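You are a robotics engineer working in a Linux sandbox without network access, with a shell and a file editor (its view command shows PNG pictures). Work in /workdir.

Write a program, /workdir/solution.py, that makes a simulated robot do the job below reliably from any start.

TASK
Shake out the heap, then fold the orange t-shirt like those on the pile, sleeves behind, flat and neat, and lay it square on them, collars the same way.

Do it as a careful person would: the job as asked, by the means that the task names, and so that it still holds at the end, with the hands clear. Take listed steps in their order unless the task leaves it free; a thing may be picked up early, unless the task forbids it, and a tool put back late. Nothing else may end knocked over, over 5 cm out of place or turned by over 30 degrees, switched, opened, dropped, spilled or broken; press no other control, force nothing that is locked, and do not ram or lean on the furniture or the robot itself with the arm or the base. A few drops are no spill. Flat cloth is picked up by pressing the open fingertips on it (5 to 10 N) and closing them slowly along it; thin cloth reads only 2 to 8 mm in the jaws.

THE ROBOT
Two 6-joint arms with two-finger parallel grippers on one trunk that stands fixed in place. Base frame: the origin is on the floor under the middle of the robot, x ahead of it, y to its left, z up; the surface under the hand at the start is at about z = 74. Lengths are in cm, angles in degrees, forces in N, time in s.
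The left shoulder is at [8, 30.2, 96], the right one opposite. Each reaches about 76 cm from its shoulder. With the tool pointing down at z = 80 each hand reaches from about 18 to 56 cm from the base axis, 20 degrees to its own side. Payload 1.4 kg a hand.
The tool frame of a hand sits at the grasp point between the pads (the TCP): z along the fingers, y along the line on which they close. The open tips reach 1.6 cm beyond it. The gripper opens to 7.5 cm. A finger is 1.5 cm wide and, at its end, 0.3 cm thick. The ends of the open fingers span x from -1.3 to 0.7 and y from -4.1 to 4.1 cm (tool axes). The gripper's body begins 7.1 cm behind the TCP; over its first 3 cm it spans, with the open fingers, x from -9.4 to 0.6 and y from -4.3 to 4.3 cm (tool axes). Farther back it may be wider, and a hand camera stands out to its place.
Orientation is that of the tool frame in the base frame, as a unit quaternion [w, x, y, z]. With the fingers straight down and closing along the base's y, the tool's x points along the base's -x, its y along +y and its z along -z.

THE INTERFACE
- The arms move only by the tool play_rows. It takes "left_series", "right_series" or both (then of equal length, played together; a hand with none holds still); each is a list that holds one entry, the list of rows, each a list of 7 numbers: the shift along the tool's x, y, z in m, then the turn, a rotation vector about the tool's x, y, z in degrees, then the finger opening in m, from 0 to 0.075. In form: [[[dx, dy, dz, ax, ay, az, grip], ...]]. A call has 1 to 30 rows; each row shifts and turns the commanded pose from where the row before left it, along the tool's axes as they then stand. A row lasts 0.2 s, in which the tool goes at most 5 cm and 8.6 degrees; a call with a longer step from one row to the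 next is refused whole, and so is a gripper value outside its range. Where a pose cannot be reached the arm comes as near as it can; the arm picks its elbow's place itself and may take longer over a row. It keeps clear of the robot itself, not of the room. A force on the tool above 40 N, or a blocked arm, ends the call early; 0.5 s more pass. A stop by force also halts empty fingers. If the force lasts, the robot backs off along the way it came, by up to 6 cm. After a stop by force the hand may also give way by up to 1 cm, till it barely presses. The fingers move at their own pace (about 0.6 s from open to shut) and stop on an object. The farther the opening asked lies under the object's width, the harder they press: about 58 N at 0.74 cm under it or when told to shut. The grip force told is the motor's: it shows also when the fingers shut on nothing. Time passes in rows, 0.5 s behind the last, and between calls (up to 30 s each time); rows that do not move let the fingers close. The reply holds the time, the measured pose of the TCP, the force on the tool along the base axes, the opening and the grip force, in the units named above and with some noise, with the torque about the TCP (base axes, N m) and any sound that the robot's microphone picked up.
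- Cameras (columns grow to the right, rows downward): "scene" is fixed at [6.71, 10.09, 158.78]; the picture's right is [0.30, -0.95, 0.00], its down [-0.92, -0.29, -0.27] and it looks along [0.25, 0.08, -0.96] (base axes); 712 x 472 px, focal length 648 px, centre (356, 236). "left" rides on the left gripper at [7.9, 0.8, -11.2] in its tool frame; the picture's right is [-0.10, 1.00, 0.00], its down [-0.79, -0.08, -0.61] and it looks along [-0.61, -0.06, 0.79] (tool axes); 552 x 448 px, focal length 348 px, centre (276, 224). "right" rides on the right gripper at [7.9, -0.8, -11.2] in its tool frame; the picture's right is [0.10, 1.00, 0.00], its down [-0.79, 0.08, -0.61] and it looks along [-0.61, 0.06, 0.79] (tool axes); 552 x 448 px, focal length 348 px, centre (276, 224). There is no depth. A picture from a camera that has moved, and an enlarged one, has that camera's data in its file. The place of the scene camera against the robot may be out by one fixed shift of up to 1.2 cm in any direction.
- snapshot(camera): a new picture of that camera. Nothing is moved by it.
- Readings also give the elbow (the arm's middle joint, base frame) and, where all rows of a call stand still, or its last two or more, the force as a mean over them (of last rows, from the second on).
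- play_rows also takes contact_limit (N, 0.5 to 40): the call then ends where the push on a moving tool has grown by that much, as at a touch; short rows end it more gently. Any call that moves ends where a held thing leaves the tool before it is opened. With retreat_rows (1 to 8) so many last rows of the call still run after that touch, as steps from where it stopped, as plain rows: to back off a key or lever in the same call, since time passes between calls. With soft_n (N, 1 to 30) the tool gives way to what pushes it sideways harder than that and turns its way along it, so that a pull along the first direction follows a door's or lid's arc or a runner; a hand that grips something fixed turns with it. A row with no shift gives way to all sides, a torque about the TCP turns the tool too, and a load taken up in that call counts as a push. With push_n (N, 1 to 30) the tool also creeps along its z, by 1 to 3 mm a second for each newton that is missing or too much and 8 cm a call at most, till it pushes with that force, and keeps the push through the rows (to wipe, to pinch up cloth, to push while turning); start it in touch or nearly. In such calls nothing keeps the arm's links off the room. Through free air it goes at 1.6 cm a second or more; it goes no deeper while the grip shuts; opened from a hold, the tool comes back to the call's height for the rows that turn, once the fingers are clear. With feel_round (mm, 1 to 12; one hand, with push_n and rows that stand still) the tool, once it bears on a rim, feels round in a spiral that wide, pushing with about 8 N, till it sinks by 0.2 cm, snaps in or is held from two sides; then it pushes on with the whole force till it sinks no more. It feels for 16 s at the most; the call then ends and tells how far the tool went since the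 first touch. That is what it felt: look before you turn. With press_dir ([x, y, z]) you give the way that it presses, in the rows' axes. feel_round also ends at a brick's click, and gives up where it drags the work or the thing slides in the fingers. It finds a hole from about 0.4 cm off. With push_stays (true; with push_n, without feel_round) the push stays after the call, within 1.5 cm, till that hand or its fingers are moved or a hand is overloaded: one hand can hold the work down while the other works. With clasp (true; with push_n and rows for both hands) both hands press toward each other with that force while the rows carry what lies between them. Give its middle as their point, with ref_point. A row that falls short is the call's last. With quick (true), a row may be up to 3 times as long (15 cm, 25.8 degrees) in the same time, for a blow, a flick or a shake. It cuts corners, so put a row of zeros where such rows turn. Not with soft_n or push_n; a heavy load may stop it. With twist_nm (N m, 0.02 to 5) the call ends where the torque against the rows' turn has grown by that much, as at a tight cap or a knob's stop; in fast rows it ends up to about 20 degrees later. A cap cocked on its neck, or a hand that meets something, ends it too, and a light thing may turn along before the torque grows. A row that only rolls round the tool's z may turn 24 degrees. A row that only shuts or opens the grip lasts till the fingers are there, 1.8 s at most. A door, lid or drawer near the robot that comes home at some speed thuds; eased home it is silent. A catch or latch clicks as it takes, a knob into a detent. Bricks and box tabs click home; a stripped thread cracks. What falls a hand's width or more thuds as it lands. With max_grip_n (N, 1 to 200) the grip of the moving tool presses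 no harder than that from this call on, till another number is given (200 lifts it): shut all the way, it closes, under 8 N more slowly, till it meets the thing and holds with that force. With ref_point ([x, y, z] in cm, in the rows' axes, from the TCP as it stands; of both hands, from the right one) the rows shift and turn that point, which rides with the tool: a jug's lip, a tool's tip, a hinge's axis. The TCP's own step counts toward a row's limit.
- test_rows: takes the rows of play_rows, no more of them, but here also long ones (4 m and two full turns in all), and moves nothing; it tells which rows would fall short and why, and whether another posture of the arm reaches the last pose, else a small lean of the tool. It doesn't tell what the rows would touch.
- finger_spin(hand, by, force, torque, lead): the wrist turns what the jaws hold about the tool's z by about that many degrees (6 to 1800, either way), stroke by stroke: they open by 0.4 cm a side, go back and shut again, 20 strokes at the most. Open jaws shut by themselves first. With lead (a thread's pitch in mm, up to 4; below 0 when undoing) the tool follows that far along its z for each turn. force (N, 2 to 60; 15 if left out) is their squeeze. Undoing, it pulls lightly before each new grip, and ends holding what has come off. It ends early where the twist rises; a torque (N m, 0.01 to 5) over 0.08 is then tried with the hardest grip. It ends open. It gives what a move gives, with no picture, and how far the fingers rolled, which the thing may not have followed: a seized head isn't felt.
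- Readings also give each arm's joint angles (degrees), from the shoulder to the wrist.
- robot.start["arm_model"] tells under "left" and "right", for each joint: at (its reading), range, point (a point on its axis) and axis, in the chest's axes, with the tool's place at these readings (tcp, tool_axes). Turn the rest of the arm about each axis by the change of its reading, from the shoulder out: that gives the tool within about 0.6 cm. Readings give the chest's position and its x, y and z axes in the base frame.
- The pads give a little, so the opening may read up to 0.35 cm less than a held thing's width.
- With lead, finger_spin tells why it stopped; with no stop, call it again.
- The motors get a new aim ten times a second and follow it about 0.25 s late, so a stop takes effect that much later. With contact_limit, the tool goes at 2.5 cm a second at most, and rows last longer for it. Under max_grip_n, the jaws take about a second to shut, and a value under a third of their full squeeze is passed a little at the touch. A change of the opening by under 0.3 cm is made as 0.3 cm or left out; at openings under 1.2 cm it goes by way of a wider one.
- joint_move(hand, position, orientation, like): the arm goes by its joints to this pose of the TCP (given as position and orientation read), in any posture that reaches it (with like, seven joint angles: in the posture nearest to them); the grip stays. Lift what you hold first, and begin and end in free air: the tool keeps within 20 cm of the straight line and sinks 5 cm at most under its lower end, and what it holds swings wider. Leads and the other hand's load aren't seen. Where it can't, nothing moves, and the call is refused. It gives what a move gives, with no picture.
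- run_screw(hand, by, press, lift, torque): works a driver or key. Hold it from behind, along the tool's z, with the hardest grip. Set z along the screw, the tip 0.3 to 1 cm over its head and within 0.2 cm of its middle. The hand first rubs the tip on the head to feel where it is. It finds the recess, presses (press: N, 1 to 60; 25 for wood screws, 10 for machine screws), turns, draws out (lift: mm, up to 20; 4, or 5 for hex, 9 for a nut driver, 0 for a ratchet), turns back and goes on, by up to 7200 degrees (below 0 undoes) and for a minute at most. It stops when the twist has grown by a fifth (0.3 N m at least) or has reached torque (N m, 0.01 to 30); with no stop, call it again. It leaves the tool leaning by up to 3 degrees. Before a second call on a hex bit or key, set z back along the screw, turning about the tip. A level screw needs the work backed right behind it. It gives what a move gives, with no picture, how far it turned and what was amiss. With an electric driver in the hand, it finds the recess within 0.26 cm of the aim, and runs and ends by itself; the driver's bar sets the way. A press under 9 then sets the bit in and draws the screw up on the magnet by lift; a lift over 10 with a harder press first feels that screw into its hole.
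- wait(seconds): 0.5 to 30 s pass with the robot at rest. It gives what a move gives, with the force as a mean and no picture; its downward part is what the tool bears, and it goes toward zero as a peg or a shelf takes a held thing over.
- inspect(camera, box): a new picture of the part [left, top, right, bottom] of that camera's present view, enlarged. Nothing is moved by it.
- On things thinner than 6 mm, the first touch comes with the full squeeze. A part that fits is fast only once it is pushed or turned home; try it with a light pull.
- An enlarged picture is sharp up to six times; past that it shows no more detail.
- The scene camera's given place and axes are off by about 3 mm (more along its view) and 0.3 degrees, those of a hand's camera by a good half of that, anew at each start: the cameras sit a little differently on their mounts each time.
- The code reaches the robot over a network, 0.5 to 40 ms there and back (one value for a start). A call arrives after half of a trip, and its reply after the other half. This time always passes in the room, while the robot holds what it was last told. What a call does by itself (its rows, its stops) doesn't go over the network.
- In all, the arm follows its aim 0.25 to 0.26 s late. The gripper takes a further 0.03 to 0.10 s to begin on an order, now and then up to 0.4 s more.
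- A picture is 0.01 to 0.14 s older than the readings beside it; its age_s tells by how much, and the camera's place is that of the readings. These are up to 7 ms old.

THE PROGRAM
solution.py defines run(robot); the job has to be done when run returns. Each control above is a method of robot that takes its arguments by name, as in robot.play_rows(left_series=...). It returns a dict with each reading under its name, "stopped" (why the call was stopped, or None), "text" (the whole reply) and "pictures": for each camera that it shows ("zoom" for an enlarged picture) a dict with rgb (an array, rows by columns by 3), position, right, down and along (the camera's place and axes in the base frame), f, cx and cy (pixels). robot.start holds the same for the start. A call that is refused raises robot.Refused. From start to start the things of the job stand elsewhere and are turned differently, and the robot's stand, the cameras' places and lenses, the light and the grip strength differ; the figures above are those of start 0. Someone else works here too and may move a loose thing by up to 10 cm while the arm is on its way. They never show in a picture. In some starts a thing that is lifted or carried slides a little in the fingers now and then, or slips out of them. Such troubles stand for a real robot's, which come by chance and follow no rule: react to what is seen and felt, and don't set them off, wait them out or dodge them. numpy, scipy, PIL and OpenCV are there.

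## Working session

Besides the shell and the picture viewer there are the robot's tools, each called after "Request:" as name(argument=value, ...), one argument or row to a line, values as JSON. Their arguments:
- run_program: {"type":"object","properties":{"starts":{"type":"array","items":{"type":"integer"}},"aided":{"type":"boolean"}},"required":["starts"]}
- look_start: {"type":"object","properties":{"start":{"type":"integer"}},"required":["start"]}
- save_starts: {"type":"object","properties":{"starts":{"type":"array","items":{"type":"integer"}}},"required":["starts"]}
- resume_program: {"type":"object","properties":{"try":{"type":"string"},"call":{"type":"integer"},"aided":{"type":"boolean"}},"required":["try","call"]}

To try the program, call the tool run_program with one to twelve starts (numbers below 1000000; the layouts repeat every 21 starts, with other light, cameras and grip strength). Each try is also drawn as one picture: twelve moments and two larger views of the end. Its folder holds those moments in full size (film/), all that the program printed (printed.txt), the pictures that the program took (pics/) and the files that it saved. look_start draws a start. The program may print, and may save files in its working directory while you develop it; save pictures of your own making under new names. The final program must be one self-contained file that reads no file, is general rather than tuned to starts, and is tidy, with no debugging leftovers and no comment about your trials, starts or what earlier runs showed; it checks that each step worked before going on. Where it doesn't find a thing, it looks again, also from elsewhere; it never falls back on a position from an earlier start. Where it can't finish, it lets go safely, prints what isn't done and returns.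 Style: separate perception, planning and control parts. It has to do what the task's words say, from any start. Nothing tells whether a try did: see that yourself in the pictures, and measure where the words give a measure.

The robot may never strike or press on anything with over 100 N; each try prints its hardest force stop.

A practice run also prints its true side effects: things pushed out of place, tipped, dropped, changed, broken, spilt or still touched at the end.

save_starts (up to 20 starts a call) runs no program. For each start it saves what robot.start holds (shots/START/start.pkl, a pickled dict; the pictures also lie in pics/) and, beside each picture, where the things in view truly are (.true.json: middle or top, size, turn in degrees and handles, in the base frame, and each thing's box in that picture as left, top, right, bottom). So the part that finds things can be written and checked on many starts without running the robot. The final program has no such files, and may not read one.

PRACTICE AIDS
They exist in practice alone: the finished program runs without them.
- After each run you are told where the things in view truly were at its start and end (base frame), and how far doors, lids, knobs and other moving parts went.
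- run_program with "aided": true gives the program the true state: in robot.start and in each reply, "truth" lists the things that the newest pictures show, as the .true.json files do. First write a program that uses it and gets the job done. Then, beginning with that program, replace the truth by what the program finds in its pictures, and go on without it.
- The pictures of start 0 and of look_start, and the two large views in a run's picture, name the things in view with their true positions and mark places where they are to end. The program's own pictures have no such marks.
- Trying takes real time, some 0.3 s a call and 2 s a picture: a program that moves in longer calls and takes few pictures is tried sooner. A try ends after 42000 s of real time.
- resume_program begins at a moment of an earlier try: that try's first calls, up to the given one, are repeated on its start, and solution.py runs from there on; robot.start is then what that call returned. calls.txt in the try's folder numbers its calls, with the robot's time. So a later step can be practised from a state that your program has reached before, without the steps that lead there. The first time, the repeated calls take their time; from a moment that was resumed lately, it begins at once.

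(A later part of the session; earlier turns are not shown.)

```bash
cd /workdir; cat src/c_perception.py src/c_shirt.py
```

```text
# ------------------------------------------------------------------ perception

CELL = 0.25
GRID = np.stack(np.meshgrid(np.arange(0, 105, CELL), np.arange(-100, 70, CELL), indexing="ij"), -1)
WORK_AREA = np.stack(np.mgrid[27:80, -55:48], -1).astype(float)
USUAL_WOOD = vec(0.26, 0.42)
FINGER_OUTLINE = np.array([[0.9, -0.2, 2.1], [0.9, 0.7, 2.1], [-1.4, -0.2, 2.1], [-1.4, 0.7, 2.1],
                           [0.9, -0.2, -7.5], [0.9, 3.0, -7.5], [0.9, 2.9, -4.0], [-3.0, 2.9, -4.0]])
PALM_OUTLINE = np.array([[x, y, z] for x in (-6.0, 1.2) for y in (-5.3, 5.3) for z in (-6.9, -10.0)])


def blur(image, sigma):
    return cv2.GaussianBlur(image.astype(np.float32), (0, 0), sigma)


def ramp(value, low, high):
    return np.clip((value - low) / (high - low), 0, 1)


def disc(radius):
    size = 2 * int(round(radius / CELL)) + 1
    return cv2.getStructuringElement(cv2.MORPH_ELLIPSE, (size, size))


def glare(rays):
    """How much a ray's slant toward the light behind the table may wash colours out (0 to 1)."""
    return ramp(rays[..., 0] / np.maximum(-rays[..., 2], 1e-6), 0.3, 0.75)


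class View:
    """One picture with its camera, and for each pixel how much it looks like cloth, wood or neither."""

    def __init__(self, picture, hand=None, wood_colour=None):
        self.origin = vec(*picture["position"])
        self.axes = np.array([picture["right"], picture["down"], picture["along"]], float)
        self.focal, self.centre = picture["f"], vec(picture["cx"], picture["cy"]) - 0.5
        self.hand = hand
        self.rgb = blur(np.asarray(picture["rgb"]), 0.9)
        self.free = np.ones(self.rgb.shape[:2], np.float32)
        if hand is not None:
            self._hide_gripper(*hand)
        red, green, blue = np.moveaxis(np.log(self.rgb + 14), -1, 0)
        self.shade, self.tint = green, np.stack([red - green, green - blue], -1)
        self.wood_colour = self._find_wood_colour() if wood_colour is None else wood_colour
        self._classify(USUAL_WOOD if self.wood_colour is None else self.wood_colour)

    def _hide_gripper(self, point, frame, gap):
        fingers = [(FINGER_OUTLINE + vec(0, gap / 2, 0)) * vec(1, sign, 1) for sign in (1, -1)]
        for outline in fingers + [PALM_OUTLINE]:
            pixels = np.clip(self.project(in_tool(point, frame, outline)), -2e4, 2e4)
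            cv2.fillConvexPoly(self.free, cv2.convexHull(pixels.astype(np.int32)), 0)

    def _find_wood_colour(self):
        """The table's tint under this camera's cast: the least red of the warm colours in the work area."""
        points = at_height(WORK_AREA, TABLE)
        rgb, tint = self.sample(self.rgb, points), self.sample(self.tint, points)
        tint = tint[(self.sample(self.free, points) > 0.9) & (self.steepness(points) > 0.6) & (rgb[..., 0] < 235)
                    & (rgb[..., 1] > 50) & (tint[..., 0] > 0.11) & (tint[..., 1] > 0.22)]
        if len(tint) < 200:
            return None
        return np.median(tint[tint[:, 0] < np.percentile(tint[:, 0], 20) + 0.1], 0)

    def _classify(self, wood_colour):
        """Cloth is redder than the wood round it; where the red is burnt out, it is still the yellower of the two."""
        red, green = self.rgb[..., 0], self.rgb[..., 1]
        reddish, yellowish = np.moveaxis(self.tint - wood_colour.astype(np.float32), -1, 0)
        self.burnt = ramp(red, 225, 248)
        by_red = reddish - 0.15 * yellowish + 0.03 * ramp(green, 110, 160)
        by_yellow = yellowish + 0.16 * ramp(green, 160, 225) - 0.05
        orange = by_red + self.burnt * (by_yellow - by_red)
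        warm = ramp(np.minimum(reddish + 0.3 * self.burnt + 0.14, yellowish + 0.24), -0.03, 0.03)
        legible = self.free * ramp(red, 25, 45) * ramp(green, 240, 195)
        orange = ramp(orange - self._wood_limit(orange, warm * self.free), -0.03, 0.03)
        self.cloth, self.wood, self.grey = legible * warm * orange, legible * warm * (1 - orange), legible * (1 - warm)
        self.ink = legible * ramp(reddish, -0.1, -0.25) * ramp(yellowish, -0.2, -0.1) * (1 - self.burnt)

    def _wood_limit(self, orange, warm):
        """For each pixel how orange wood may be there, judged from the surfaces nearby that have a grain."""
        points, cell = at_height(GRID[::2, ::2], TABLE), 2 * CELL
        warm = (self.sample(warm, points) > 0.7) * (self.steepness(points) > 0.45)
        orange, blue = self.sample(blur(orange, 1.0), points), self.sample(np.log(blur(self.rgb[..., 2], 1.0) + 14), points)

        def mean(values, radius):
            return blur(values * warm, radius / cell) / (blur(warm, radius / cell) + 1e-4)

        dx, dy = np.gradient(mean(blue, 0.5) - mean(blue, 1.3))
        scale = 1 / np.maximum(dx ** 2 + dy ** 2, 0.012 ** 2)
        grain = np.hypot(mean(scale * (dx ** 2 - dy ** 2), 2.0), mean(scale * 2 * dx * dy, 2.0))
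        weight = warm * ramp(grain, 0.6, 0.85) * ramp(orange, 0.17, 0.11)
        for _ in range(2):
            total, count = (blur(values, 3 / cell) + 0.3 * blur(values, 10 / cell) for values in (orange * weight, weight))
            level = total / (count + 0.01)
            weight = weight * ramp(orange - level, 0.1, 0.05)
        spread = np.sqrt(blur(weight * (orange - level) ** 2, 5 / cell) / (blur(weight, 5 / cell) + 0.01))
        limit = level + 0.04 + (0.025 + 1.8 * spread) * ramp(grain, 0.4, 0.85) + 0.04 * ramp(count, 0.03, 0.0)
        corners = np.float32([[0, 0], [1, 0], [1, 1], [0, 1]]) * 40 + (160, 120)
        spots = points[corners[:, 1].astype(int), corners[:, 0].astype(int)]
        local = (spots - self.origin) @ self.axes.T
        mapping = cv2.getPerspectiveTransform(np.float32(corners), np.float32(self.centre + self.focal * local[:, :2] / local[:, 2:]))
        return cv2.warpPerspective(np.float32(limit), mapping, self.free.shape[::-1], borderValue=0.1)

    def burnt_box(self):
        """The part of the picture in which the work area is overexposed, if there is much of it."""
        points = at_height(WORK_AREA, TABLE)
        burnt = (self.sample(self.free * (self.rgb[..., 1] > 190) * self.burnt, points) > 0.5) & (self.steepness(points) > 0.65)
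        if burnt.sum() < 250:
            return None
        low, high = np.percentile(self.project(points[burnt]), [1, 99], axis=0)
        size = vec(*self.free.shape[::-1])
        half = np.maximum((high - low) / 2 + 10, size / 6)
        return [int(edge) for edge in np.clip([(low + high) / 2 - half, (low + high) / 2 + half], 0, size).ravel()]

    def project(self, points):
        local = (points - self.origin) @ self.axes.T
        return self.centre + self.focal * local[..., :2] / np.maximum(local[..., 2:], 0.1)

    def sample(self, image, points):
        """The image's values at a 2-D array of points; 0 outside the picture."""
        pixels = self.project(points).astype(np.float32)
        return cv2.remap(image.astype(np.float32, copy=False), pixels, None, cv2.INTER_LINEAR)

    def through(self, points, height):
        """Where the rays to these points cross another height."""
        rays = points - self.origin
        return self.origin + rays * ((height - self.origin[2]) / rays[..., 2:])

    def steepness(self, points):
        return -unit(points - self.origin)[..., 2]

    def evidence(self, points):
        """Cloth, wood and grey at a 2-D array of points, each weighted by how far this view can be trusted there."""
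        trust = ramp(self.steepness(points), 0.5, 0.75) * (1.0 if self.hand is None else 0.4)
        pale = trust * (1 - 0.8 * glare(points - self.origin))
        return np.array([trust * self.sample(self.cloth, points), pale * self.sample(self.wood, points),
                         pale * self.sample(self.grey, points)])

    def off_pile(self, points, pile, size, low, high):
        """How far the rays to these points pass by a block on the pile's place."""
        return np.min([pile.outside(self.through(points, height), size) for height in np.linspace(low, high, 3)], 0)


def pile_misfit(samples, pile, softness):
    """How badly a pile at this place explains the sampled colours."""
    total = 0.0
    for view, points, cloth, wood, grey in samples:
        shirts = ramp(view.off_pile(points, pile, FOLDED_SIZE + 0.2, BOARD_TOP + 0.7, PILE_TOP - 0.6), softness, -softness)
        rim = ramp(view.off_pile(points, pile, BOARD_SIZE, TABLE, BOARD_TOP), softness, -softness) * (1 - shirts)
        total += shirts @ (wood - cloth) + rim @ (wood - 0.5 * grey)
    return total


def cloth_vote(views, points):
    """From 1 where the views agree on cloth to -1 where they agree on wood; 0 where neither is seen."""
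    cloth, wood, _ = sum(view.evidence(points) for view in views)
    return (cloth - wood) / (cloth + wood + 0.05)


def pile_candidates(views):
    """The best rough place for a rectangle of the pile's size, and the best one that lies across it."""
    points = at_height(GRID[::4, ::4], PILE_TOP - 1)
    score = cloth_vote(views, points).astype(np.float32)
    offsets = np.stack(np.mgrid[-30:31, -30:31], -1)
    found = []
    for heading in range(-90, 90, 6):
        gap = Place(vec(0, 0), heading).outside(offsets, FOLDED_SIZE)
        match = cv2.filter2D(score, -1, (gap < -0.5) - 0.4 * ((gap > 1) & (gap < 5)), borderType=cv2.BORDER_CONSTANT)
        found.append((match.max(), Place(points.reshape(-1, 3)[match.argmax(), :2], heading)))
    best = max(found, key=lambda item: item[0])[1]
    across = [item for item in found if abs(wrap(2 * (item[1].heading - best.heading))) > 130]
    return [best, max(across, key=lambda item: item[0])[1]]


def fit_pile(views, pile):
    """Refine the pile's place."""
    for reach, softness, stride in ((8, 2.0, 4), (4.5, 0.5, 2)):
        points = at_height(GRID[::stride, ::stride], PILE_TOP - 2)
        points = points[np.abs(pile.outside(points, FOLDED_SIZE + 2)) < reach][None]
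        samples = []
        for view in views:
            colours = view.evidence(points)[:, 0]
            seen = colours.sum(0) > 0.02
            samples.append((view, points[0, seen], *colours[:, seen]))
        simplex = softness * np.vstack([np.zeros(3), np.diag([1.0, 1.0, 3.0])])
        fit = minimize(lambda p: pile_misfit(samples, pile.moved(*p), softness) + 0.02 * p @ p, np.zeros(3),
                       method="Nelder-Mead", options={"initial_simplex": simplex, "xatol": 0.05, "fatol": 0.5})
        pile = pile.moved(*fit.x)
    return pile


def lettering(views, pile):
    """How much the tint varies where the pile's print would be."""
    points = at_height([[pile.spot(u, v) for v in np.arange(-7, 7, 0.3)] for u in np.arange(-11, -4, 0.3)], PILE_TOP)
    spreads, weights = [], []
    for view in views:
        seen = view.sample(view.cloth + view.wood, points) > 0.5
        spreads.append(np.abs(np.diff(view.sample(view.tint[..., 0], points)[::3], axis=0))[seen[:-3:3] & seen[3::3]].sum())
        weights.append(seen.sum() / 3)
    return sum(spreads) / (sum(weights) + 1)


def find_pile(views, guess=None):
    """The pile's place, heading toward its collars, and how much of its rim was seen to fit (0 to 1)."""
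    points = GRID[::2, ::2]
    fits = []
    for start in [guess] if guess else pile_candidates(views):
        pile = fit_pile(views, start)
        rim = at_height(points[np.abs(pile.outside(points, FOLDED_SIZE) + 2.5) < 1], PILE_TOP)
        round_it = at_height(points[np.abs(pile.outside(points, BOARD_SIZE) - 3) < 1], TABLE)
        fits.append(((cloth_vote(views, rim[None]) > 0).mean() * (cloth_vote(views, round_it[None]) < -0.2).mean() ** 0.5, pile))
    quality, pile = max(fits, key=lambda fit: fit[0])
    if guess is None:
        note("lettering", 100 * lettering(views, pile), 100 * lettering(views, pile.moved(angle=180)))
        pile = pile.moved(angle=180 * (lettering(views, pile.moved(angle=180)) > 1.5 * lettering(views, pile)))
    return Place(pile.origin, wrap(pile.heading)), quality
def near_edge(views):
    """How far ahead the table begins in front of the robot."""
    points = at_height(np.stack(np.mgrid[8:32:0.5, -8:44:2], -1), TABLE)
    cloth, wood, grey = sum(view.evidence(points) for view in views)
    return np.median(points[np.cumsum(cloth + wood - grey, 0).argmin(0), 0, 0])


class Outline:
    """The patch that the loose shirt covers, seen from above at some height."""

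    def __init__(self, views, pile, height=TABLE + 0.6):
        points, self.views = at_height(GRID, height), views
        cloth, other = np.zeros((2,) + GRID.shape[:2])
        for view in views:
            colours = view.evidence(points) * (view.off_pile(points, pile, FOLDED_SIZE + 2.5, BOARD_TOP, PILE_TOP) > 0)
            cloth, other = cloth + colours[0], other + colours[1] + 0.5 * colours[2]
        self.seen = cloth + other > 0.15
        mask = np.uint8(self.seen & (blur(cloth - other, 0.3 / CELL) > 0))
        mask = cv2.morphologyEx(cv2.morphologyEx(mask, cv2.MORPH_OPEN, disc(0.75)), cv2.MORPH_CLOSE, disc(0.75))
        labels, count = ndimage.label(mask)
        sizes = np.bincount(labels[(GRID[..., 0] > 16) & (GRID[..., 0] < 75)], minlength=count + 1)[1:]
        if not count or sizes.max() * CELL ** 2 < 40:
            raise Trouble("the shirt is not in sight")
        self.mask = ndimage.binary_fill_holes(labels == sizes.argmax() + 1)
        self.spots = GRID[self.mask]
        contour = max(cv2.findContours(np.uint8(self.mask), cv2.RETR_EXTERNAL, cv2.CHAIN_APPROX_NONE)[0], key=len)[:, 0]
        self.rim = GRID[contour[:, 1], contour[:, 0]]
        note("outline", self)

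    def inward(self, spot, radius=6.0):
        """The direction in which the cloth lies from a spot on its rim."""
        return unit(self.spots[norm(self.spots - spot) < radius].mean(0) - spot)

    def tip(self, direction, near=None):
        """The point of the cloth that juts out farthest in a direction; with near, within a hand's breadth of that."""
        rim = self.rim if near is None else self.rim[norm(self.rim - near) < 7]
        if not len(rim):
            raise Trouble("a corner of the shirt is not where it was put")
        reach = rim @ direction
        front = rim[reach > reach.max() - 0.4]
        return front[norm(front - np.median(front, 0)).argmin()]

    def hem(self):
        """The two ends, left one first, of a straight edge of the hem's length that faces the robot, or None."""
        front = self.rim[self.rim[:, 0] < self.rim[:, 0].min() + 24]
        best, least = None, 1.0
        for slant in range(-30, 31, 5):
            place = Place(vec(0, 0), slant)
            u, v = place.local(front).T
            near = u < u.min() + 9
            left, right = (front[near][(SIGN[side] * 0.8 * v - u)[near].argmax()] for side in SIDES)
            place, width = Place((left + right) / 2, bearing(left - right) - 90), norm(left - right)
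            u, v = place.local(self.spots).T
            edge = np.array([u[np.abs(v - part * width) < 1].min(initial=9) for part in np.linspace(-0.45, 0.45, 15)])
            body = np.mean([np.ptp(v[np.abs(u - depth) < 0.5]) if (np.abs(u - depth) < 0.5).any() else 0 for depth in (5, 10)])
            misfit = max(abs(width - 44) / 7, np.abs(edge).max() / 4.5, abs(body - width) / 8)
            if misfit < least:
                best, least = (left, right), misfit
        note("hem", best, least)
        return best
```

```bash
cd /workdir; cat src/d_planning.py src/e_control.py
```

```text
# ------------------------------------------------------------------ planning

OPEN = 0.075
PRESS = 7.0
PUSH_HEIGHT = TABLE + 0.2
SLIDING_RADIUS = 19.0
PINCH_REACH = 57.5
HAND_CAMERA = {side: (vec(7.9, 0.8 * sign, -11.2), np.array([[-0.1 * sign, 1, 0], [-0.79, -0.08 * sign, -0.61],
                                                             [-0.61, -0.06 * sign, 0.79]])) for side, sign in SIGN.items()}
SHUT_TIP = np.array([[x, y, TIP] for x in (0.7, -1.3) for y in (0.3, -0.3)])
FINGER_FLANKS = np.array([[x, y, -3.0] for x in (0.7, -2.3) for y in (1.8, -1.8)])

Pinch = namedtuple("Pinch", "spot closing slack yaw", defaults=(90.0, None))
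Pinch.__doc__ = "Where to pinch, the line to close along and its leeway, and the tool's preferred yaw."


class Path:
    """A way for one hand, built piece by piece; the n-th pieces of two hands' paths are played together."""

    PARTS = np.linspace(0, 1, 17)[1:, None]

    def __init__(self, side, point, frame, grip):
        self.side = side
        self.points, self.frames, self.grips, self.rows = point[None], frame[None], vec(grip), vec(0)

    @property
    def end(self):
        return self.points[-1]

    def _extend(self, points, frames, grip, rows):
        count = len(self.PARTS)
        self.points, self.frames = np.concatenate([self.points, points]), np.concatenate([self.frames, frames])
        self.grips = np.append(self.grips, np.full(count, self.grips[-1] if grip is None else grip))
        self.rows = np.append(self.rows, np.full(count, rows / count))
        return self

    def line(self, point, frame=None, grip=None, rows=0, fit=True):
        """Go straight, in at least this many rows; with fit, the tool is turned where the arm's limits call for it."""
        start, point = self.frames[-1], np.asarray(point, float)
        frame = start if frame is None else frame
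        spin = Rotation.from_matrix(start.T @ (fit_frame(self.side, point, frame) if fit else frame)).as_rotvec()
        points = self.end + self.PARTS * (point - self.end)
        frames = start @ Rotation.from_rotvec(self.PARTS * spin).as_matrix()
        return self._extend(points, fit_frames(self.side, points, frames) if fit else frames, grip, rows)

    def swing(self, point, frame, grip=None):
        """Go by turning each joint evenly, no lower than the lower end."""
        first, _ = solve_arm(self.side, self.end, self.frames[-1])
        last, _ = solve_arm(self.side, point, fit_frame(self.side, point, frame))
        chain, frames = arm_chain(self.side, first + self.PARTS * (last - first))
        points = chain[:, -1] + (1 - self.PARTS) * (self.end - arm_chain(self.side, first)[0][-1])
        points[:, 2] = np.maximum(points[:, 2], min(self.end[2], point[2]))
        return self._extend(points, fit_frames(self.side, points, frames), grip, 0)

    def rise(self, height):
        return self.line(self.end + max(0, height - self.end[2]) * UP, fit=False)

    def stay(self, rows, grip=None):
        """Hold still; while the fingers move the hand creeps up, as rows at rest would wait for them."""
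        return self.line(self.end + (0 if grip is None else 0.15 * rows) * UP, None, grip, rows, False)


def sample_paths(paths, speed, turn_rate):
    """Cut paths into rows of at most this length and turn: for each hand a list of (point, frame, grip)."""
    effort = np.zeros(max(len(path.points) for path in paths))
    for path in paths:
        steps = np.max([norm(np.diff(path.points, axis=0)) / speed, path.rows[1:],
                        angle_between(path.frames[1:], path.frames[:-1]) / turn_rate], 0)
        effort[1:len(steps) + 1] = np.maximum(effort[1:len(steps) + 1], steps)
    clock = np.cumsum(effort + 1e-6)
    ticks = np.linspace(clock[0], clock[-1], max(1, int(np.ceil(clock[-1] - 0.02))) + 1)[1:]
    poses = {}
    for path in paths:
        index = np.minimum(np.interp(ticks, clock, np.arange(len(clock))), len(path.points) - 1)
        low = np.minimum(index.astype(int), len(path.points) - 2)
        part = (index - low)[:, None]
        spin = Rotation.from_matrix(np.swapaxes(path.frames[low], 1, 2) @ path.frames[low + 1]).as_rotvec()
        poses[path.side] = list(zip(path.points[low] + part * (path.points[low + 1] - path.points[low]),
                                    path.frames[low] @ Rotation.from_rotvec(part * spin).as_matrix(),
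                                    path.grips[np.round(index).astype(int)]))
    return poses


def leaning(side, point, yaw=None, ahead=None):
    """The most upright tool frame with this yaw that reaches a point; it leans no farther outward than ahead."""
    heading = heading_of(side, point)
    yaw = heading if yaw is None else heading + np.clip(wrap(yaw - heading), -100, 100)
    if ahead is not None:
        heading -= SIGN[side] * max(0, SIGN[side] * wrap(heading - ahead) - 10)
    tilt = np.arange(-25, 125, 2.5)
    frames = turn(2, heading) @ turn(1, -tilt) @ tool_frame(yaw - heading, 90)
    short = np.maximum(2 - margins(side, np.tile(point, (len(tilt), 1)), frames).min(-1), 0)
    return frames[(np.abs(tilt) + 30 * short).argmin()]


def parked(side):
    """A pose that leaves the scene camera's view of the table free."""
    point = at_height(shoulder(side)[:2] + 26 * towards(62 * SIGN[side]), 100)
    return point, leaning(side, point)


def ridge(place, half, steps):
    """For both hands the points of a way given as (u, height) on a place's axis, the hands this far to either side."""
    return {side: [at_height(place.spot(u, SIGN[side] * half), height) for u, height in steps] for side in SIDES}


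def viewpoint(side, spots, other):
    """The pose from which the hand's camera sees most of these spots steeply, past the fingers and without glare."""
    radius, swing, height, tilt, twist = (grid.ravel() for grid in np.meshgrid(
        np.arange(22, 50, 5), np.arange(-45, 46, 11.25), (97, 103, 109), (-8, 0, 10, 20, 30), np.arange(-100, 101, 25)))
    heading = heading_of(side, spots.mean(0)) + swing
    points = shoulder(side) * vec(1, 1, 0) + np.column_stack([(radius * towards(heading)).T, height])
    frames = turn(2, heading) @ turn(1, -tilt) @ tool_frame(twist, 90)
    good = reachable(side, points, frames)
    points, frames, twist = points[good], frames[good], twist[good]
    mount, axes = HAND_CAMERA[side]
    rays = at_height(spots, TABLE + 2) - in_tool(points, frames, mount[None])
    right, down, along = np.moveaxis(rays @ frames @ axes.T, -1, 0)
    right, down = np.abs(right) / np.maximum(along, 0.1), down / np.maximum(along, 0.1)
    free = (right < 0.7) & (down > -0.56) & (down < 0.28) & (right > 0.08 + 0.6 * (down + 0.17))
    score = (free * ramp(-unit(rays)[..., 2], 0.5, 0.8) * (1 - 0.6 * glare(rays))).mean(1) - 0.0005 * np.abs(twist)
    best = score.argsort()[::-1][:200]
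    poses = {side: (points[best], frames[best]), OTHER[side]: other[:2]}
    best = best[(clearance(poses[LEFT], poses[RIGHT]) > 5).argmax()]
    return points[best], frames[best]


def pinch_options(side, pinch):
    """Poses with the open fingertips on the table round the spot, and what each costs; the best come first."""
    heading = heading_of(side, pinch.spot)
    yaw, pitch = (grid.ravel() for grid in np.meshgrid(heading + np.arange(-115, 116, 10), np.arange(45, 121, 7.5)))
    twist = np.abs(wrap(2 * (yaw - pinch.closing - 90)) / 2)
    frames = tool_frame(yaw, pitch)
    points = at_height(pinch.spot, TABLE) - TIP * frames[:, :, 2]
    good = reachable(side, points - UP, frames) & reachable(side, points + 5 * UP, frames) & (twist <= pinch.slack + 5)
    cost = twist * min(1, 30 / pinch.slack) + 0.6 * np.abs(pitch - 90) + 0.1 * np.abs(wrap(yaw - heading))
    if pinch.yaw is not None:
        cost += np.maximum(0, np.abs(wrap(yaw - pinch.yaw)) - 20)
    best = [k for k in cost.argsort() if good[k]][:60]
    if not best or radius_of(side, pinch.spot) > PINCH_REACH + 3:
        raise Trouble("the cloth lies out of reach")
    return points[best], frames[best], cost[best]


def plan_pinches(pinches, resting):
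    """Poses for one or two pinches at once that keep the arms apart; a hand without one stays at its resting pose."""
    options = {side: pinch_options(side, pinches[side]) if side in pinches
               else (resting[side][0][None], resting[side][1][None], vec(0)) for side in SIDES}
    (left, left_frames, left_cost), (right, right_frames, right_cost) = options[LEFT], options[RIGHT]
    gap = np.min([clearance((left[:, None] + lift * (LEFT in pinches) * UP, left_frames[:, None]),
                            (right[None] + lift * (RIGHT in pinches) * UP, right_frames[None])) for lift in (0, 8)], 0)
    cost = left_cost[:, None] + right_cost + 30 * np.maximum(0, 3.5 - gap)
    i, j = np.unravel_index(cost.argmin(), cost.shape)
    if gap[i, j] < 1:
        raise Trouble("the arms would meet")
    chosen = {LEFT: (left[i], left_frames[i]), RIGHT: (right[j], right_frames[j])}
    return {side: chosen[side] for side in pinches}


def after_push(origin, heading, push):
    """Where pushes (place on the edge, inward normal and travel, in the pile's axes) take a pile that slides evenly."""
    spot, normal, travel = push[..., :2], push[..., 2:4], push[..., 4]
    lever = spot[..., 0] * normal[..., 1] - spot[..., 1] * normal[..., 0]
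    shift = travel / (1 + (lever / SLIDING_RADIUS) ** 2)
    angle = np.degrees(shift * lever / SLIDING_RADIUS ** 2)
    return origin + (shift * np.sinc(angle / 360))[..., None] * turned(normal, heading + angle / 2), heading + angle


def push_cost(origin, heading, push):
    """How awkward these pushes are for the right arm."""
    cost = 1.5 + 0.03 * push[..., 4]
    for part in (0, 1):
        centre, angle = after_push(origin, heading, push * (1, 1, 1, 1, part))
        normal = turned(push[..., 2:4], angle)
        spot = centre + turned(push[..., :2], angle) - 4 * (1 - part) * normal
        outward = (unit(spot - shoulder(RIGHT)[:2]) * normal).sum(-1)
        radius = radius_of(RIGHT, spot)
        excess = np.max([radius - np.interp(outward, (-0.8, -0.1), (54, 58)), 19 - radius, 21 - spot[..., 0]], 0)
        cost = cost + 0.5 * np.maximum(excess, 0) ** 2
    return cost


def lay_strain(origin, heading):
    """How far the arms would have to overreach to lay the shirt on a pile at these places, or it crowds the work."""
    def spot(u, v):
        return origin + turned(vec(u, v), heading)

    near_right, near_left = spot(-17, -14.3), spot(-17, 15.5)
    excess = np.stack([radius_of(LEFT, near_right) - np.interp(heading, (-45, -20), (62, 57)), 24 - near_right[..., 0],
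                       radius_of(RIGHT, spot(10, 15)) - 70, radius_of(RIGHT, near_left) - 50, near_left[..., 1] - 1,
                       (heading + 25) / 5])
    return (np.maximum(excess, 0) ** 2).sum(0) / 6


def plan_push(pile, misfit):
    """The first of up to three pushes that lower the misfit of the pile's place most cheaply; None if none pays."""
    pushes = np.array([[*(BOARD_SIZE / 2 * (part * np.abs(normal[::-1]) - normal)), *normal, travel]
                       for normal in np.array([(1, 0), (-1, 0), (0, 1), (0, -1)]) for part in np.linspace(-0.84, 0.84, 9)
                       for travel in (2, 3.5, *range(5, 36, 2))])
    origin, heading, spent, first = pile.origin[None], vec(pile.heading), vec(0), None
    least, best = misfit(origin, heading)[0], None
    for _ in range(3):
        spent = (spent[:, None] + push_cost(origin[:, None], heading[:, None], pushes)).ravel()
        origin, heading = after_push(origin[:, None], heading[:, None], pushes)
        origin, heading = origin.reshape(-1, 2), heading.ravel()
        first = np.arange(len(pushes)) if first is None else np.repeat(first, len(pushes))
        left_over = misfit(origin, heading)
        if (spent + left_over).min() < least:
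            least, best = (spent + left_over).min(), pushes[first[(spent + left_over).argmin()]]
        keep = (spent + 0.5 * np.sqrt(left_over)).argsort()[:150]
        origin, heading, spent, first = origin[keep], heading[keep], spent[keep], first[keep]
    return best


def push_poses(pile, push):
    """Steadily turning poses in which the shut fingertips lead along a push, low on the board's edge."""
    yaw, ahead, across = (grid.ravel() for grid in np.meshgrid(np.arange(-180, 180, 10), *[np.arange(-48, 49, 6)] * 2))
    frames = turn(1, ahead) @ turn(0, across) @ tool_frame(yaw, 90)
    lean = np.degrees(np.arccos(-frames[:, 2, 2]))
    corners, flanks = (in_tool(np.zeros(3), frames, outline) for outline in (SHUT_TIP, FINGER_FLANKS))
    total, steps = None, []
    for part in np.linspace(0, 1, 2 + int(push[4] / 4)):
        place = Place(*after_push(pile.origin, pile.heading, push * (1, 1, 1, 1, part)))
        inward = at_height(push[2:4] @ place.axes, 0)
        lead = np.exp(6 * corners @ inward)
        touch = (corners * lead[..., None]).sum(1) / lead.sum(1)[:, None]
        below = touch[:, 2] - corners[..., 2].min(1)
        points = at_height(place.spot(*push[:2]), PUSH_HEIGHT) - touch + below[:, None] * UP
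        room = np.minimum(margins(RIGHT, points + 2 * inward, frames).min(-1),
                          margins(RIGHT, points - 4 * inward - 4 * UP, frames)[:, :-1].min(-1) + 2)
        cost = (0.1 * lean + 10 * below + 15 * np.maximum((flanks @ inward).max(-1) - touch @ inward + 0.6, 0)
                + 6 * np.maximum(3 - room, 0))
        keep = cost.argsort()[:300]
        cost, before = cost[keep], None
        if steps:
            ways = total + 0.04 * angle_between(frames[keep][:, None], steps[-1][1]) ** 2
            cost, before = cost + ways.min(1), ways.argmin(1)
        total = cost
        steps.append((points[keep], frames[keep], inward, before))
    note("push cost", total.min() / len(steps))
    k, chosen = total.argmin(), []
    for points, frames, inward, before in steps[::-1]:
        chosen.insert(0, (points[k], frames[k], inward))
        k = before[k] if before is not None else k
    return chosen
# ------------------------------------------------------------------ control


class Arms:
    """Drives both hands and keeps track of what they were last told."""

    def __init__(self, robot):
        self.robot, self.state = robot, robot.start
        self.command = {side: (*self.pose(side), OPEN) for side in SIDES}

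    def pose(self, side):
        w, x, y, z = self.state[side + "_orientation"]
        return vec(*self.state[side + "_position"]), Rotation.from_quat([x, y, z, w]).as_matrix()

    def gap(self, side):
        return self.state[side + "_finger_gap"]

    def holds(self, side):
        return self.command[side][2] == 0 and self.gap(side) > 0.07

    def path(self, side):
        return Path(side, *self.command[side])

    def play(self, poses, **options):
        """Play one row for each (point, frame, grip); a call that ends early is a Trouble."""
        for first in range(0, len(next(iter(poses.values()))), 30):
            series, before = {}, dict(self.command)
            for side, steps in poses.items():
                rows = []
                for point, frame, grip in steps[first:first + 30]:
                    origin, axes, _ = self.command[side]
                    spin = Rotation.from_matrix(axes.T @ frame).as_rotvec(degrees=True)
                    rows.append([*map(float, axes.T @ (point - origin) / 100), *map(float, spin), round(float(grip), 4)])
                    self.command[side] = (point, frame, grip)
                series[side + "_series"] = [rows]
            note("check", self, poses, first)
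            try:
                self.state = self.robot.play_rows(**series, **options)
            except self.robot.Refused as refusal:
                self.command = before
                raise Trouble(f"a move was refused: {refusal}")
            note("moved", self, poses)
            if self.state["stopped"] or "out of reach" in self.state["text"]:
                for side in poses:
                    self.command[side] = (*self.pose(side), self.command[side][2])
                raise Trouble(f"a move ended early: {self.state['stopped'] or 'out of reach'}")

    def follow(self, paths, speed=4.6):
        """Play paths together at this many cm a row."""
        if speed > 5:
            self.play(sample_paths(list(paths), speed, 2 * speed), quick=True)
        else:
            self.play(sample_paths(list(paths), speed, 8))

    def travel(self, goals, grip=None, low=None):
        """Swing free hands to their poses, one after the other if they would meet; then straight down to low."""
        plans = []
        for late in (None, *goals):
            paths = {}
            for side in SIDES:
                path = paths[side] = self.path(side)
                path.rise(min(85, goals[side][0][2]) if side in goals else 0)
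                for its_turn in (side != late, side == late):
                    path.swing(*goals[side], grip) if its_turn and side in goals else path.stay(0)
            gap = clearance(*[(paths[side].points, paths[side].frames) for side in SIDES])[len(Path.PARTS):].min()
            plans.append((gap, paths))
            if gap > 2.5:
                break
        paths = max(plans, key=lambda plan: plan[0])[1]
        if low is not None:
            for side in goals:
                paths[side].stay(0.7).line(*low[side], rows=2, fit=False)
        self.follow([paths[side] for side in goals], speed=8)

    def hover(self, pinches, opening):
        """Bring the open fingers just over the places to pinch; gives the poses at which they touch the table."""
        poses = plan_pinches(pinches, self.command)
        self.travel({side: (point + 8 * UP, frame) for side, (point, frame) in poses.items()}, opening,
                    {side: (point + 2 * UP, frame) for side, (point, frame) in poses.items()})
        return poses

    def press_and_close(self, poses, force=PRESS):
        """Press the open fingertips on the cloth and shut them along it; tells whether each hand caught some."""
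        paths = []
        for side, (point, frame) in poses.items():
            point = point - at_height(0.4 * towards(heading_of(side, point)), 0)
            path = self.path(side).line(point, frame, rows=2, fit=False)
            paths.append(path.line(*braced(side, point, frame, -force * UP), rows=3, fit=False).stay(1).stay(3, 0))
        self.follow(paths)
        return all(self.holds(side) for side in poses)

    def let_go(self, sides=SIDES):
        """Open the fingers a little, then lift them off the cloth."""
        paths = [self.path(side).stay(2, max(0.03, self.command[side][2])) for side in sides]
        self.follow([path.line(path.end + max(0, min(7, 110 - path.end[2])) * UP) for path in paths])

    def span(self):
        return norm(self.pose(LEFT)[0] - self.pose(RIGHT)[0])

    def carry(self, ways, yaw=0.0, speed=4.6, rest=0):
        """Take what the hands hold along these points, the tools as upright as they can be, and rest some rows."""
        paths = []
        for side, points in ways.items():
            path = self.path(side).rise(TABLE + 3)
            for point in points:
                path.line(point, leaning(side, point, yaw, yaw))
            paths.append(path.stay(rest))
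        self.follow(paths, speed)

    def whip(self, ways, yaw=0.0):
        """Throw what the hands hold through these points, one quick row for each."""
        poses = {side: [] for side in ways}
        for side, points in ways.items():
            _, frame, grip = self.command[side]
            for point in points:
                spin = Rotation.from_matrix(frame.T @ leaning(side, point, yaw, yaw)).as_rotvec(degrees=True)
                frame = frame @ Rotation.from_rotvec(spin * min(1, 20 / max(norm(spin), 1e-6)), degrees=True).as_matrix()
                poses[side].append((point, frame, grip))
        self.play(poses, quick=True)

    def tauten(self, place, height):
        """Draw the hands apart till the cloth holds them back; gives the distance between them."""
        half = norm(self.command[LEFT][0] - self.command[RIGHT][0]) / 2
        while half < 41 and 2 * half - self.span() < 2.4:
            half += 1.8
            self.carry(ridge(place, half, [(0, height)]), place.heading, speed=1.8)
        note("taut", 2 * half, self.span())
        return self.span() - 0.3 * (2 * half - self.span())

    def _feel_table(self, point, frame):
        """Touch down with the right hand's shut fingertips; gives how far below their reading they really are."""
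        point = point + (TABLE - in_tool(point, frame, SHUT_TIP)[:, 2].min()) * UP
        self.travel({RIGHT: (point + 13 * UP, frame)}, 0.0, {RIGHT: (point + 4 * UP, frame)})
        self.follow([self.path(RIGHT).line(*braced(RIGHT, point, frame, -1.5 * UP), rows=6, fit=False).stay(1)])
        sag = in_tool(*self.pose(RIGHT), SHUT_TIP)[:, 2].min() - TABLE
        note("sag", sag)
        return np.clip(sag, -0.3, 0.2)

    def push_pile(self, pile, push):
        """Push the pile by its board with the right hand, keeping the fingertips just off the table."""
        poses = push_poses(pile, push)
        point, frame, inward = poses[0]
        sag = self._feel_table(point - 4 * inward, frame)
        ways = [(point - 2.5 * inward, frame)] + [(point + inward * min(step, 1), frame)
                                                  for step, (point, frame, inward) in enumerate(poses)]
        raised = 0.0
        for point, frame in ways:
            self.follow([self.path(RIGHT).line(point + (sag + raised) * UP, frame, rows=2, fit=False)], speed=1.8)
            note("step", raised, {RIGHT: self.pose(RIGHT)[0] - point - sag * UP})
            raised += 0.7 * np.clip(point[2] + sag - self.pose(RIGHT)[0][2], -1, 1)
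        path, inward = self.path(RIGHT), poses[-1][2]
        self.follow([path.line(path.end - 3.5 * inward + 0.8 * UP, rows=2, fit=False).line(path.end - inward + 12 * UP)])


class Eyes:
    """Takes pictures, and remembers how each camera renders the table."""

    def __init__(self, robot, arms):
        self.robot, self.arms, self.wood_colours = robot, arms, {}

    def _view(self, camera, picture):
        hand = (*self.arms.pose(camera), self.arms.gap(camera)) if camera in SIDES else None
        view = View(picture, hand, self.wood_colours.get(camera))
        self.wood_colours[camera] = view.wood_colour
        note("view", camera, picture, view)
        return view

    def look(self, *cameras):
        """A view from each camera, and a closer, darker one where part of the table is burnt out."""
        views = []
        for camera in cameras:
            view = self._view(camera, self.robot.snapshot(camera=camera)["pictures"][camera])
            views.append(view)
            box = view.burnt_box()
            if box:
                views.append(self._view(camera, self.robot.inspect(camera=camera, box=box)["pictures"]["zoom"]))
        return views

    def look_at(self, spots):
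        """Views of some spots for each hand named, from a pose made for them."""
        goals = {}
        for side in spots:
            goals[side] = viewpoint(side, spots[side], goals.get(OTHER[side], self.arms.command[OTHER[side]]))
        self.arms.travel(goals, 0.0)
        return self.look(*spots)
```

```bash
cd /workdir; cat src/f_task.py; cat dev/hooks.py dev/t_a.py build.py
```

```text
# ------------------------------------------------------------------ the job

MIDDLE = 16.0  # the y along which the shirt is spread out
WHIP = [(44, 142), (33, 143), (29, 148), (41, 145), (52, 136), (65, 134), (60, 143), (61, 141), (61, 127), (56, 116),
        (48, 106), (40, 96)]


class Job:
    def __init__(self, robot):
        self.arms = Arms(robot)
        self.eyes = Eyes(robot, self.arms)
        self.pile = self.home = self.edge = None

    def locate_pile(self, guess=None):
        """Look over the pile, and again from elsewhere as long as it isn't seen well."""
        self.arms.travel({side: parked(side) for side in SIDES}, 0.0)
        views = self.eyes.look("scene")
        self.edge = self.edge or near_edge(views)
        searched = [Place(shoulder(RIGHT)[:2] + 40 * towards(heading), 0.0) for heading in (-5, -55, 40)]
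        place = guess or searched.pop(0)
        for _ in range(5):
            spots = np.array([place.spot(u, v) for u in np.linspace(-20, 20, 7) for v in np.linspace(-17, 17, 6)])
            unseen = np.abs(cloth_vote(views, at_height(spots, TABLE + 2)[None])[0]) < 0.6
            views += self.eyes.look_at({RIGHT: np.concatenate([spots, spots[unseen], spots[unseen]])})
            self.pile, quality = find_pile(views, guess)
            note("pile", self.pile, quality)
            if quality > 0.5:
                return self.pile
            guess, place = None, self.pile if quality > 0.25 or not searched else searched.pop(0)
        raise Trouble("the pile was not found")

    def move_pile(self, misfit):
        """Slide the pile about as long as that makes its place fit better."""
        for _ in range(5):
            push = plan_push(self.pile, misfit)
            if push is None:
                break
            expected = Place(*after_push(self.pile.origin, self.pile.heading, push))
            note("push", push, expected, misfit(*expected))
            self.arms.push_pile(self.pile, push)
            self.locate_pile(expected)
        return misfit(*self.pile)

    def off_home(self, origin, heading):
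        return (norm(origin - self.home.origin) / 1.5) ** 2 + (wrap(heading - self.home.heading) / 3.5) ** 2

    def outline(self, height=TABLE + 0.6):
        return Outline(self.eyes.look("scene"), self.pile, height)

    def park(self, sides=SIDES):
        self.arms.travel({side: parked(side) for side in sides}, 0.045)

    def grasp(self, pinches, opening=0.045):
        """Pinch the cloth with one hand or both; tells whether each caught it."""
        poses = self.arms.hover(pinches, opening)
        note("hover", self, pinches)
        return self.arms.press_and_close(poses)

    def grasp_tip(self, side, outline, tip):
        """Pinch the cloth just inside a point of its rim, and deeper inside if that catches nothing."""
        inward = outline.inward(tip)
        for inset in (2.2, 4.0):
            if self.grasp({side: Pinch(tip + inset * inward, bearing(inward))}):
                return
            self.arms.let_go([side])
        raise Trouble("the fingers caught no cloth")

    def pick_up(self):
        """Take the shirt by its rim, wherever that is within easy reach; gives the hand that holds it."""
        self.park()
        outline = self.outline(TABLE + 1.5)
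        costs = {side: np.maximum(radius_of(side, outline.rim) - 48, 0) + 2 * np.maximum(self.edge + 11 - outline.rim[:, 0], 0)
                 + 3 * np.maximum(8 - self.pile.outside(outline.rim, BOARD_SIZE), 0) + 0.1 * norm(outline.rim - vec(38, 0))
                 + 3 * (side == LEFT) for side in SIDES}
        side = min(SIDES, key=lambda side: costs[side].min())
        self.grasp_tip(side, outline, outline.rim[costs[side].argmin()])
        return side

    def shake(self, side):
        """Shake the shirt out as it hangs from one hand."""
        top = vec(36, 10 - 4 * SIGN[side], 146)
        self.arms.carry({side: [self.arms.command[side][0] + 15 * UP, top]}, None, speed=8)
        self.arms.whip({side: [top - 9 * UP, top, top - 9 * UP, top, top]}, None)

    def take_tail(self, holder, length):
        """Trail the hanging shirt over the table and take its lowest point with the other hand."""
        taker, trail = OTHER[holder], Place(vec(max(34, self.edge + 13), 8), 78 * SIGN[holder])
        for _ in range(3):
            reach = min(40, length - 18)
            self.arms.carry({holder: [at_height(trail.spot(-12), min(146, TABLE + length + 12)),
                                      at_height(trail.spot(reach), TABLE + max(15, length - reach - 6))]}, None, speed=6)
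            outline = self.outline()
            tip = outline.tip(-trail.axes[0])
            note("tail", tip)
            if radius_of(taker, tip) < PINCH_REACH - 2 and self.pile.outside(tip, BOARD_SIZE) > 6:
                return self.grasp_tip(taker, outline, tip)
            length -= trail.local(tip)[0]
        raise Trouble("the shirt's end did not come within reach")

    def take_two_ends(self):
        """Shake the shirt out and get two of its farthest ends into the hands."""
        first = self.pick_up()
        second = OTHER[first]
        self.shake(first)
        self.take_tail(first, 60)
        self.arms.carry({second: [vec(36, 10 + 8 * SIGN[second], 112)], first: [vec(38, 10 + 22 * SIGN[first], 104)]}, None, speed=6)
        self.arms.let_go([first])
        self.park([first])
        self.shake(second)
        self.take_tail(second, 76)

    def hang(self, least):
        """Lift the shirt between the hands and stretch it; gives the distance between them."""
        place = Place(vec(31, MIDDLE), 0.0)
        self.arms.carry(ridge(place, least / 2, [(4, 112), (0, 138)]), speed=6)
        return self.arms.tauten(place, 138)

    def lay_away(self, span):
        """Lay the hanging shirt down with its lowest edge toward the robot, still holding it; gives its outline."""
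        place, depth = Place(vec(max(30, self.edge + 9), MIDDLE), 0.0), np.interp(span, (45, 60, 70, 75), (66, 58, 51, 46))
        far = 69 - place.origin[0]
        for _ in range(3):
            steps = [(-2, min(146, TABLE + depth + 9)), (1, TABLE + depth), (far - 3, TABLE + depth - 0.9 * (far - 4)), (far, 84)]
            self.arms.carry(ridge(place, span / 2 - 0.4, steps[:1]), rest=3)
            self.arms.carry(ridge(place, span / 2 - 0.4, steps[1:]))
            outline = self.outline()
            landed = place.local(outline.tip(vec(-1, 0)))[0]
            note("landed", landed)
            if -5 < landed < 14:
                return outline
            depth -= landed - 2
        raise Trouble("the shirt's lower edge did not come within reach")

    def grasp_hem(self, corners):
        place = Place(np.mean(corners, 0), bearing(corners[0] - corners[1]) - 90)
        return self.grasp({side: Pinch(corner + vec(2.0, -1.5 * SIGN[side]) @ place.axes, place.heading + 90, 40, place.heading)
                           for side, corner in zip(SIDES, corners)})

    def find_hem(self):
        """Go from corner to corner of the shirt till the hands hold both ends of its hem; gives their distance."""
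        span = self.hang(56)
        for _ in range(5):
            outline = self.lay_away(span)
            corners = outline.hem()
            if corners:
                self.arms.let_go()
                if not self.grasp_hem(corners):
                    raise Trouble("a corner of the hem was missed")
                span = self.hang(norm(corners[0] - corners[1]) - 4)
                if span < HEM_WIDTH + 1:
                    return span
            else:
                tip = outline.tip(vec(-1, 0))
                side = LEFT if tip[1] > MIDDLE else RIGHT
                self.arms.let_go([side])
                self.grasp_tip(side, outline, tip)
                span = self.hang(42)
        raise Trouble("the hem was not found")

    def fling(self, span):
        """Whip the shirt out by its hem and let it land flat, collar away."""
        place, half = Place(vec(0, MIDDLE), 0.0), span / 2 + 0.3
        hem = max(24, self.edge + 2)
        self.arms.carry(ridge(place, half, [(56, 145)]), rest=3)
        self.arms.whip(ridge(place, half, WHIP))
        self.arms.carry(ridge(place, half - 0.3, [(hem + 3, 80), (hem, 77.3)]), speed=3.5)
        self.arms.let_go()
        self.park()
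# ---- development only
import time as _time, pickle as _pickle, sys as _sys, os as _os, glob as _glob, traceback as _tb
np.set_printoptions(suppress=True, precision=1, linewidth=250)
_D = {'t': _time.time(), 'calls': 0, 'job': None, 'ck': [], 'views': [], 'truth': None}
def log(*a):
    with open('log.txt', 'a') as f: print(*a, file=f)
def _who():
    f = _sys._getframe(2); names = []
    while f and f.f_code.co_name not in ('run', 'go'):
        if f.f_code.co_name not in ('play', 'follow', '<listcomp>', '<genexpr>', '_view'): names.append(f.f_code.co_name)
        f = f.f_back
    return '<'.join(names[:3])
def _truth(r):
    out = ''
    for t in r.get('truth') or []:
        if t['name'] == 'orange t-shirt' and _os.environ.get('NOT'): pass
        elif t['name'] == 'orange t-shirt': out += f" T {t['own_corners']} neck {t['neck']} open {t['lies_open']} top {t['top_z']}"
        elif t['name'].startswith(('folded', 'shirt board')): out += f" P{t['centre'][2]:.0f} {t['centre'][:2]} {t['yaw'] + 90}"
    return out
class Spy:
    def __init__(s, robot): s.r = robot; s.start = robot.start; s.Refused = robot.Refused
    def __getattr__(s, name):
        def call(**kw):
            _D['calls'] += 1; r = getattr(s.r, name)(**kw); _D['last'] = r
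            return r
        return call
def _state(job):
    return {'command': dict(job.arms.command), 'woods': dict(job.eyes.wood_colours),
            'job': {k: (('Place', v.origin, v.heading) if isinstance(v, Place) else v) for k, v in job.__dict__.items() if k not in ('arms', 'eyes')}}
def note(kind, *a):
    if kind == 'check':
        b, poses, first = a; n = len(next(iter(poses.values()))[first:first + 30])
        for side, steps in poses.items():
            P = np.array([s[0] for s in steps[first:first + n]]); m = margins(side, P, np.array([s[1] for s in steps[first:first + n]])); m[P[:, 2] < 77.5, -1] = 0
            if m.min() < -3.5: k = m.min(1).argmin(); log('WARN reach', _who(), side, P[k], m[k].argmin(), round(m.min(), 1))
        cl = min(clearance(*[(poses[s][k] if s in poses else b.command[s])[:2] for s in SIDES]) for k in range(first, first + n))
        if cl < 2: log('WARN clearance', _who(), round(cl, 1))
    elif kind == 'moved':
        b, poses = a; r = b.state; out = f"#{_D['calls']} [{_who()}] {_time.time() - _D['t']:.0f}s t={r['clock']}"; _D['t'] = _time.time()
        for s in poses:
            p, R = b.pose(s); out += f" | {s[0]} {p} e{p - b.command[s][0]} {angle_between(R, b.command[s][1]):.0f}d F{np.round(r[s + '_wrist_force']).astype(int)} g{b.gap(s)}"
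        for l in r['text'].split('\n'):
            if l and not (l.startswith(('left_', 'right_', 'chest', 'clock')) or 'joints allow' in l): out += '\n    ! ' + l
        log(out)
        if _D['job']:
            _D['ck'].append((r['clock'], list(r['left_position']) + list(r['right_position']), _state(_D['job']))); _pickle.dump(_D['ck'], open('ck.pkl', 'wb'))
    elif kind == 'outline': pass
    elif kind == 'hover':
        log('   hover', *[f"{s[0]} {p.spot} c{p.closing:.0f}" for s, p in a[1].items()])
        if not _os.environ.get('NOHOVER'):
            a[0].eyes.look(*a[1]); _D['views'][-1]['pinches'] = {s: tuple(p) for s, p in a[1].items()}; _pickle.dump(_D['views'], open('views.pkl', 'wb'))
    elif kind == 'step':
        log('   step', round(a[0], 1), *[f"{s[0]} {e}" for s, e in a[1].items()], _truth(_D['job'].arms.robot.snapshot(camera='right')) if 0 else '')
    elif kind == 'view':
        cam, pic, v = a; r = _D['last']
        _D['views'].append({'call': _D['calls'], 'camera': cam, 'zoom': 'zoom' in r['pictures'], 'who': _who(), 'hand': v.hand, 'wood': v.wood_colour, 'truth': r.get('truth'),
                            'poses': {s: _D['job'].arms.pose(s) for s in SIDES}, 'state': _state(_D['job'])})
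        _pickle.dump(_D['views'], open('views.pkl', 'wb')); t = _truth(r)
        log(f"#{_D['calls']} see {cam}{'(zoom)' if 'zoom' in r['pictures'] else ''}{t if t != _D['truth'] else ''}"); _D['truth'] = t or _D['truth']
    else:
        log('  ', kind, *[(f'({x.origin[0]:.1f},{x.origin[1]:.1f},{x.heading:.1f})' if isinstance(x, Place) else round(float(x), 2) if isinstance(x, (float, np.floating)) else x) for x in a])
def make_job(robot, resume=None):
    job = _D['job'] = Job(Spy(robot))
    if resume:
        r = robot.start; key = np.array(list(r['left_position']) + list(r['right_position']))
        ck = [c for f in _glob.glob(f'/workdir/runs/{resume}/ck.pkl') for c in _pickle.load(open(f, 'rb'))]
        c = min(ck, key=lambda c: abs(c[0] - r['clock']) + norm(key - c[1])); log('restore', c[0], r['clock'], norm(key - c[1]))
        job.arms.command = c[2]['command']; job.eyes.wood_colours = c[2]['woods']
        job.__dict__.update({k: (Place(*v[1:]) if isinstance(v, tuple) and v[:1] == ('Place',) else v) for k, v in c[2]['job'].items()})
    return job
def run(robot):
    try: go(robot)
    except Trouble as e: log('TROUBLE', e)
    except Exception: log('CRASH', _tb.format_exc())

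def ticket(n):
    for k in range(n):
        try: _os.close(_os.open(f'/workdir/tmp/tk/{k}', _os.O_CREAT | _os.O_EXCL)); return k
        except FileExistsError: pass
    return 0
def go(robot):
    job = make_job(robot)
    job.home = job.locate_pile(); note('edge', job.edge)
    job.take_two_ends()
    span = job.find_hem()
    job.fling(span)
    job.outline()
"""python3 build.py [dev TAIL | final] -> solution.py ; always writes dev/sol.py (with dev notes) for offline use"""
import glob,sys,re
src='\n\n'.join(open(f).read() for f in sorted(glob.glob('/workdir/src/*.py')))
open('/workdir/dev/sol.py','w').write(src+'\n\ndef note(*a): pass\n')
if sys.argv[1:2]==['final']:
    out='\n'.join(l for l in src.split('\n') if not l.strip().startswith('note('))
    assert 'note(' not in out; compile(out,'s','exec'); open('/workdir/solution.py','w').write(out)
elif sys.argv[1:2]==['dev']:
    open('/workdir/solution.py','w').write(src+'\n\n'+open('/workdir/dev/hooks.py').read()+''.join('\n\n'+open(f).read() for f in sys.argv[2:]))
```

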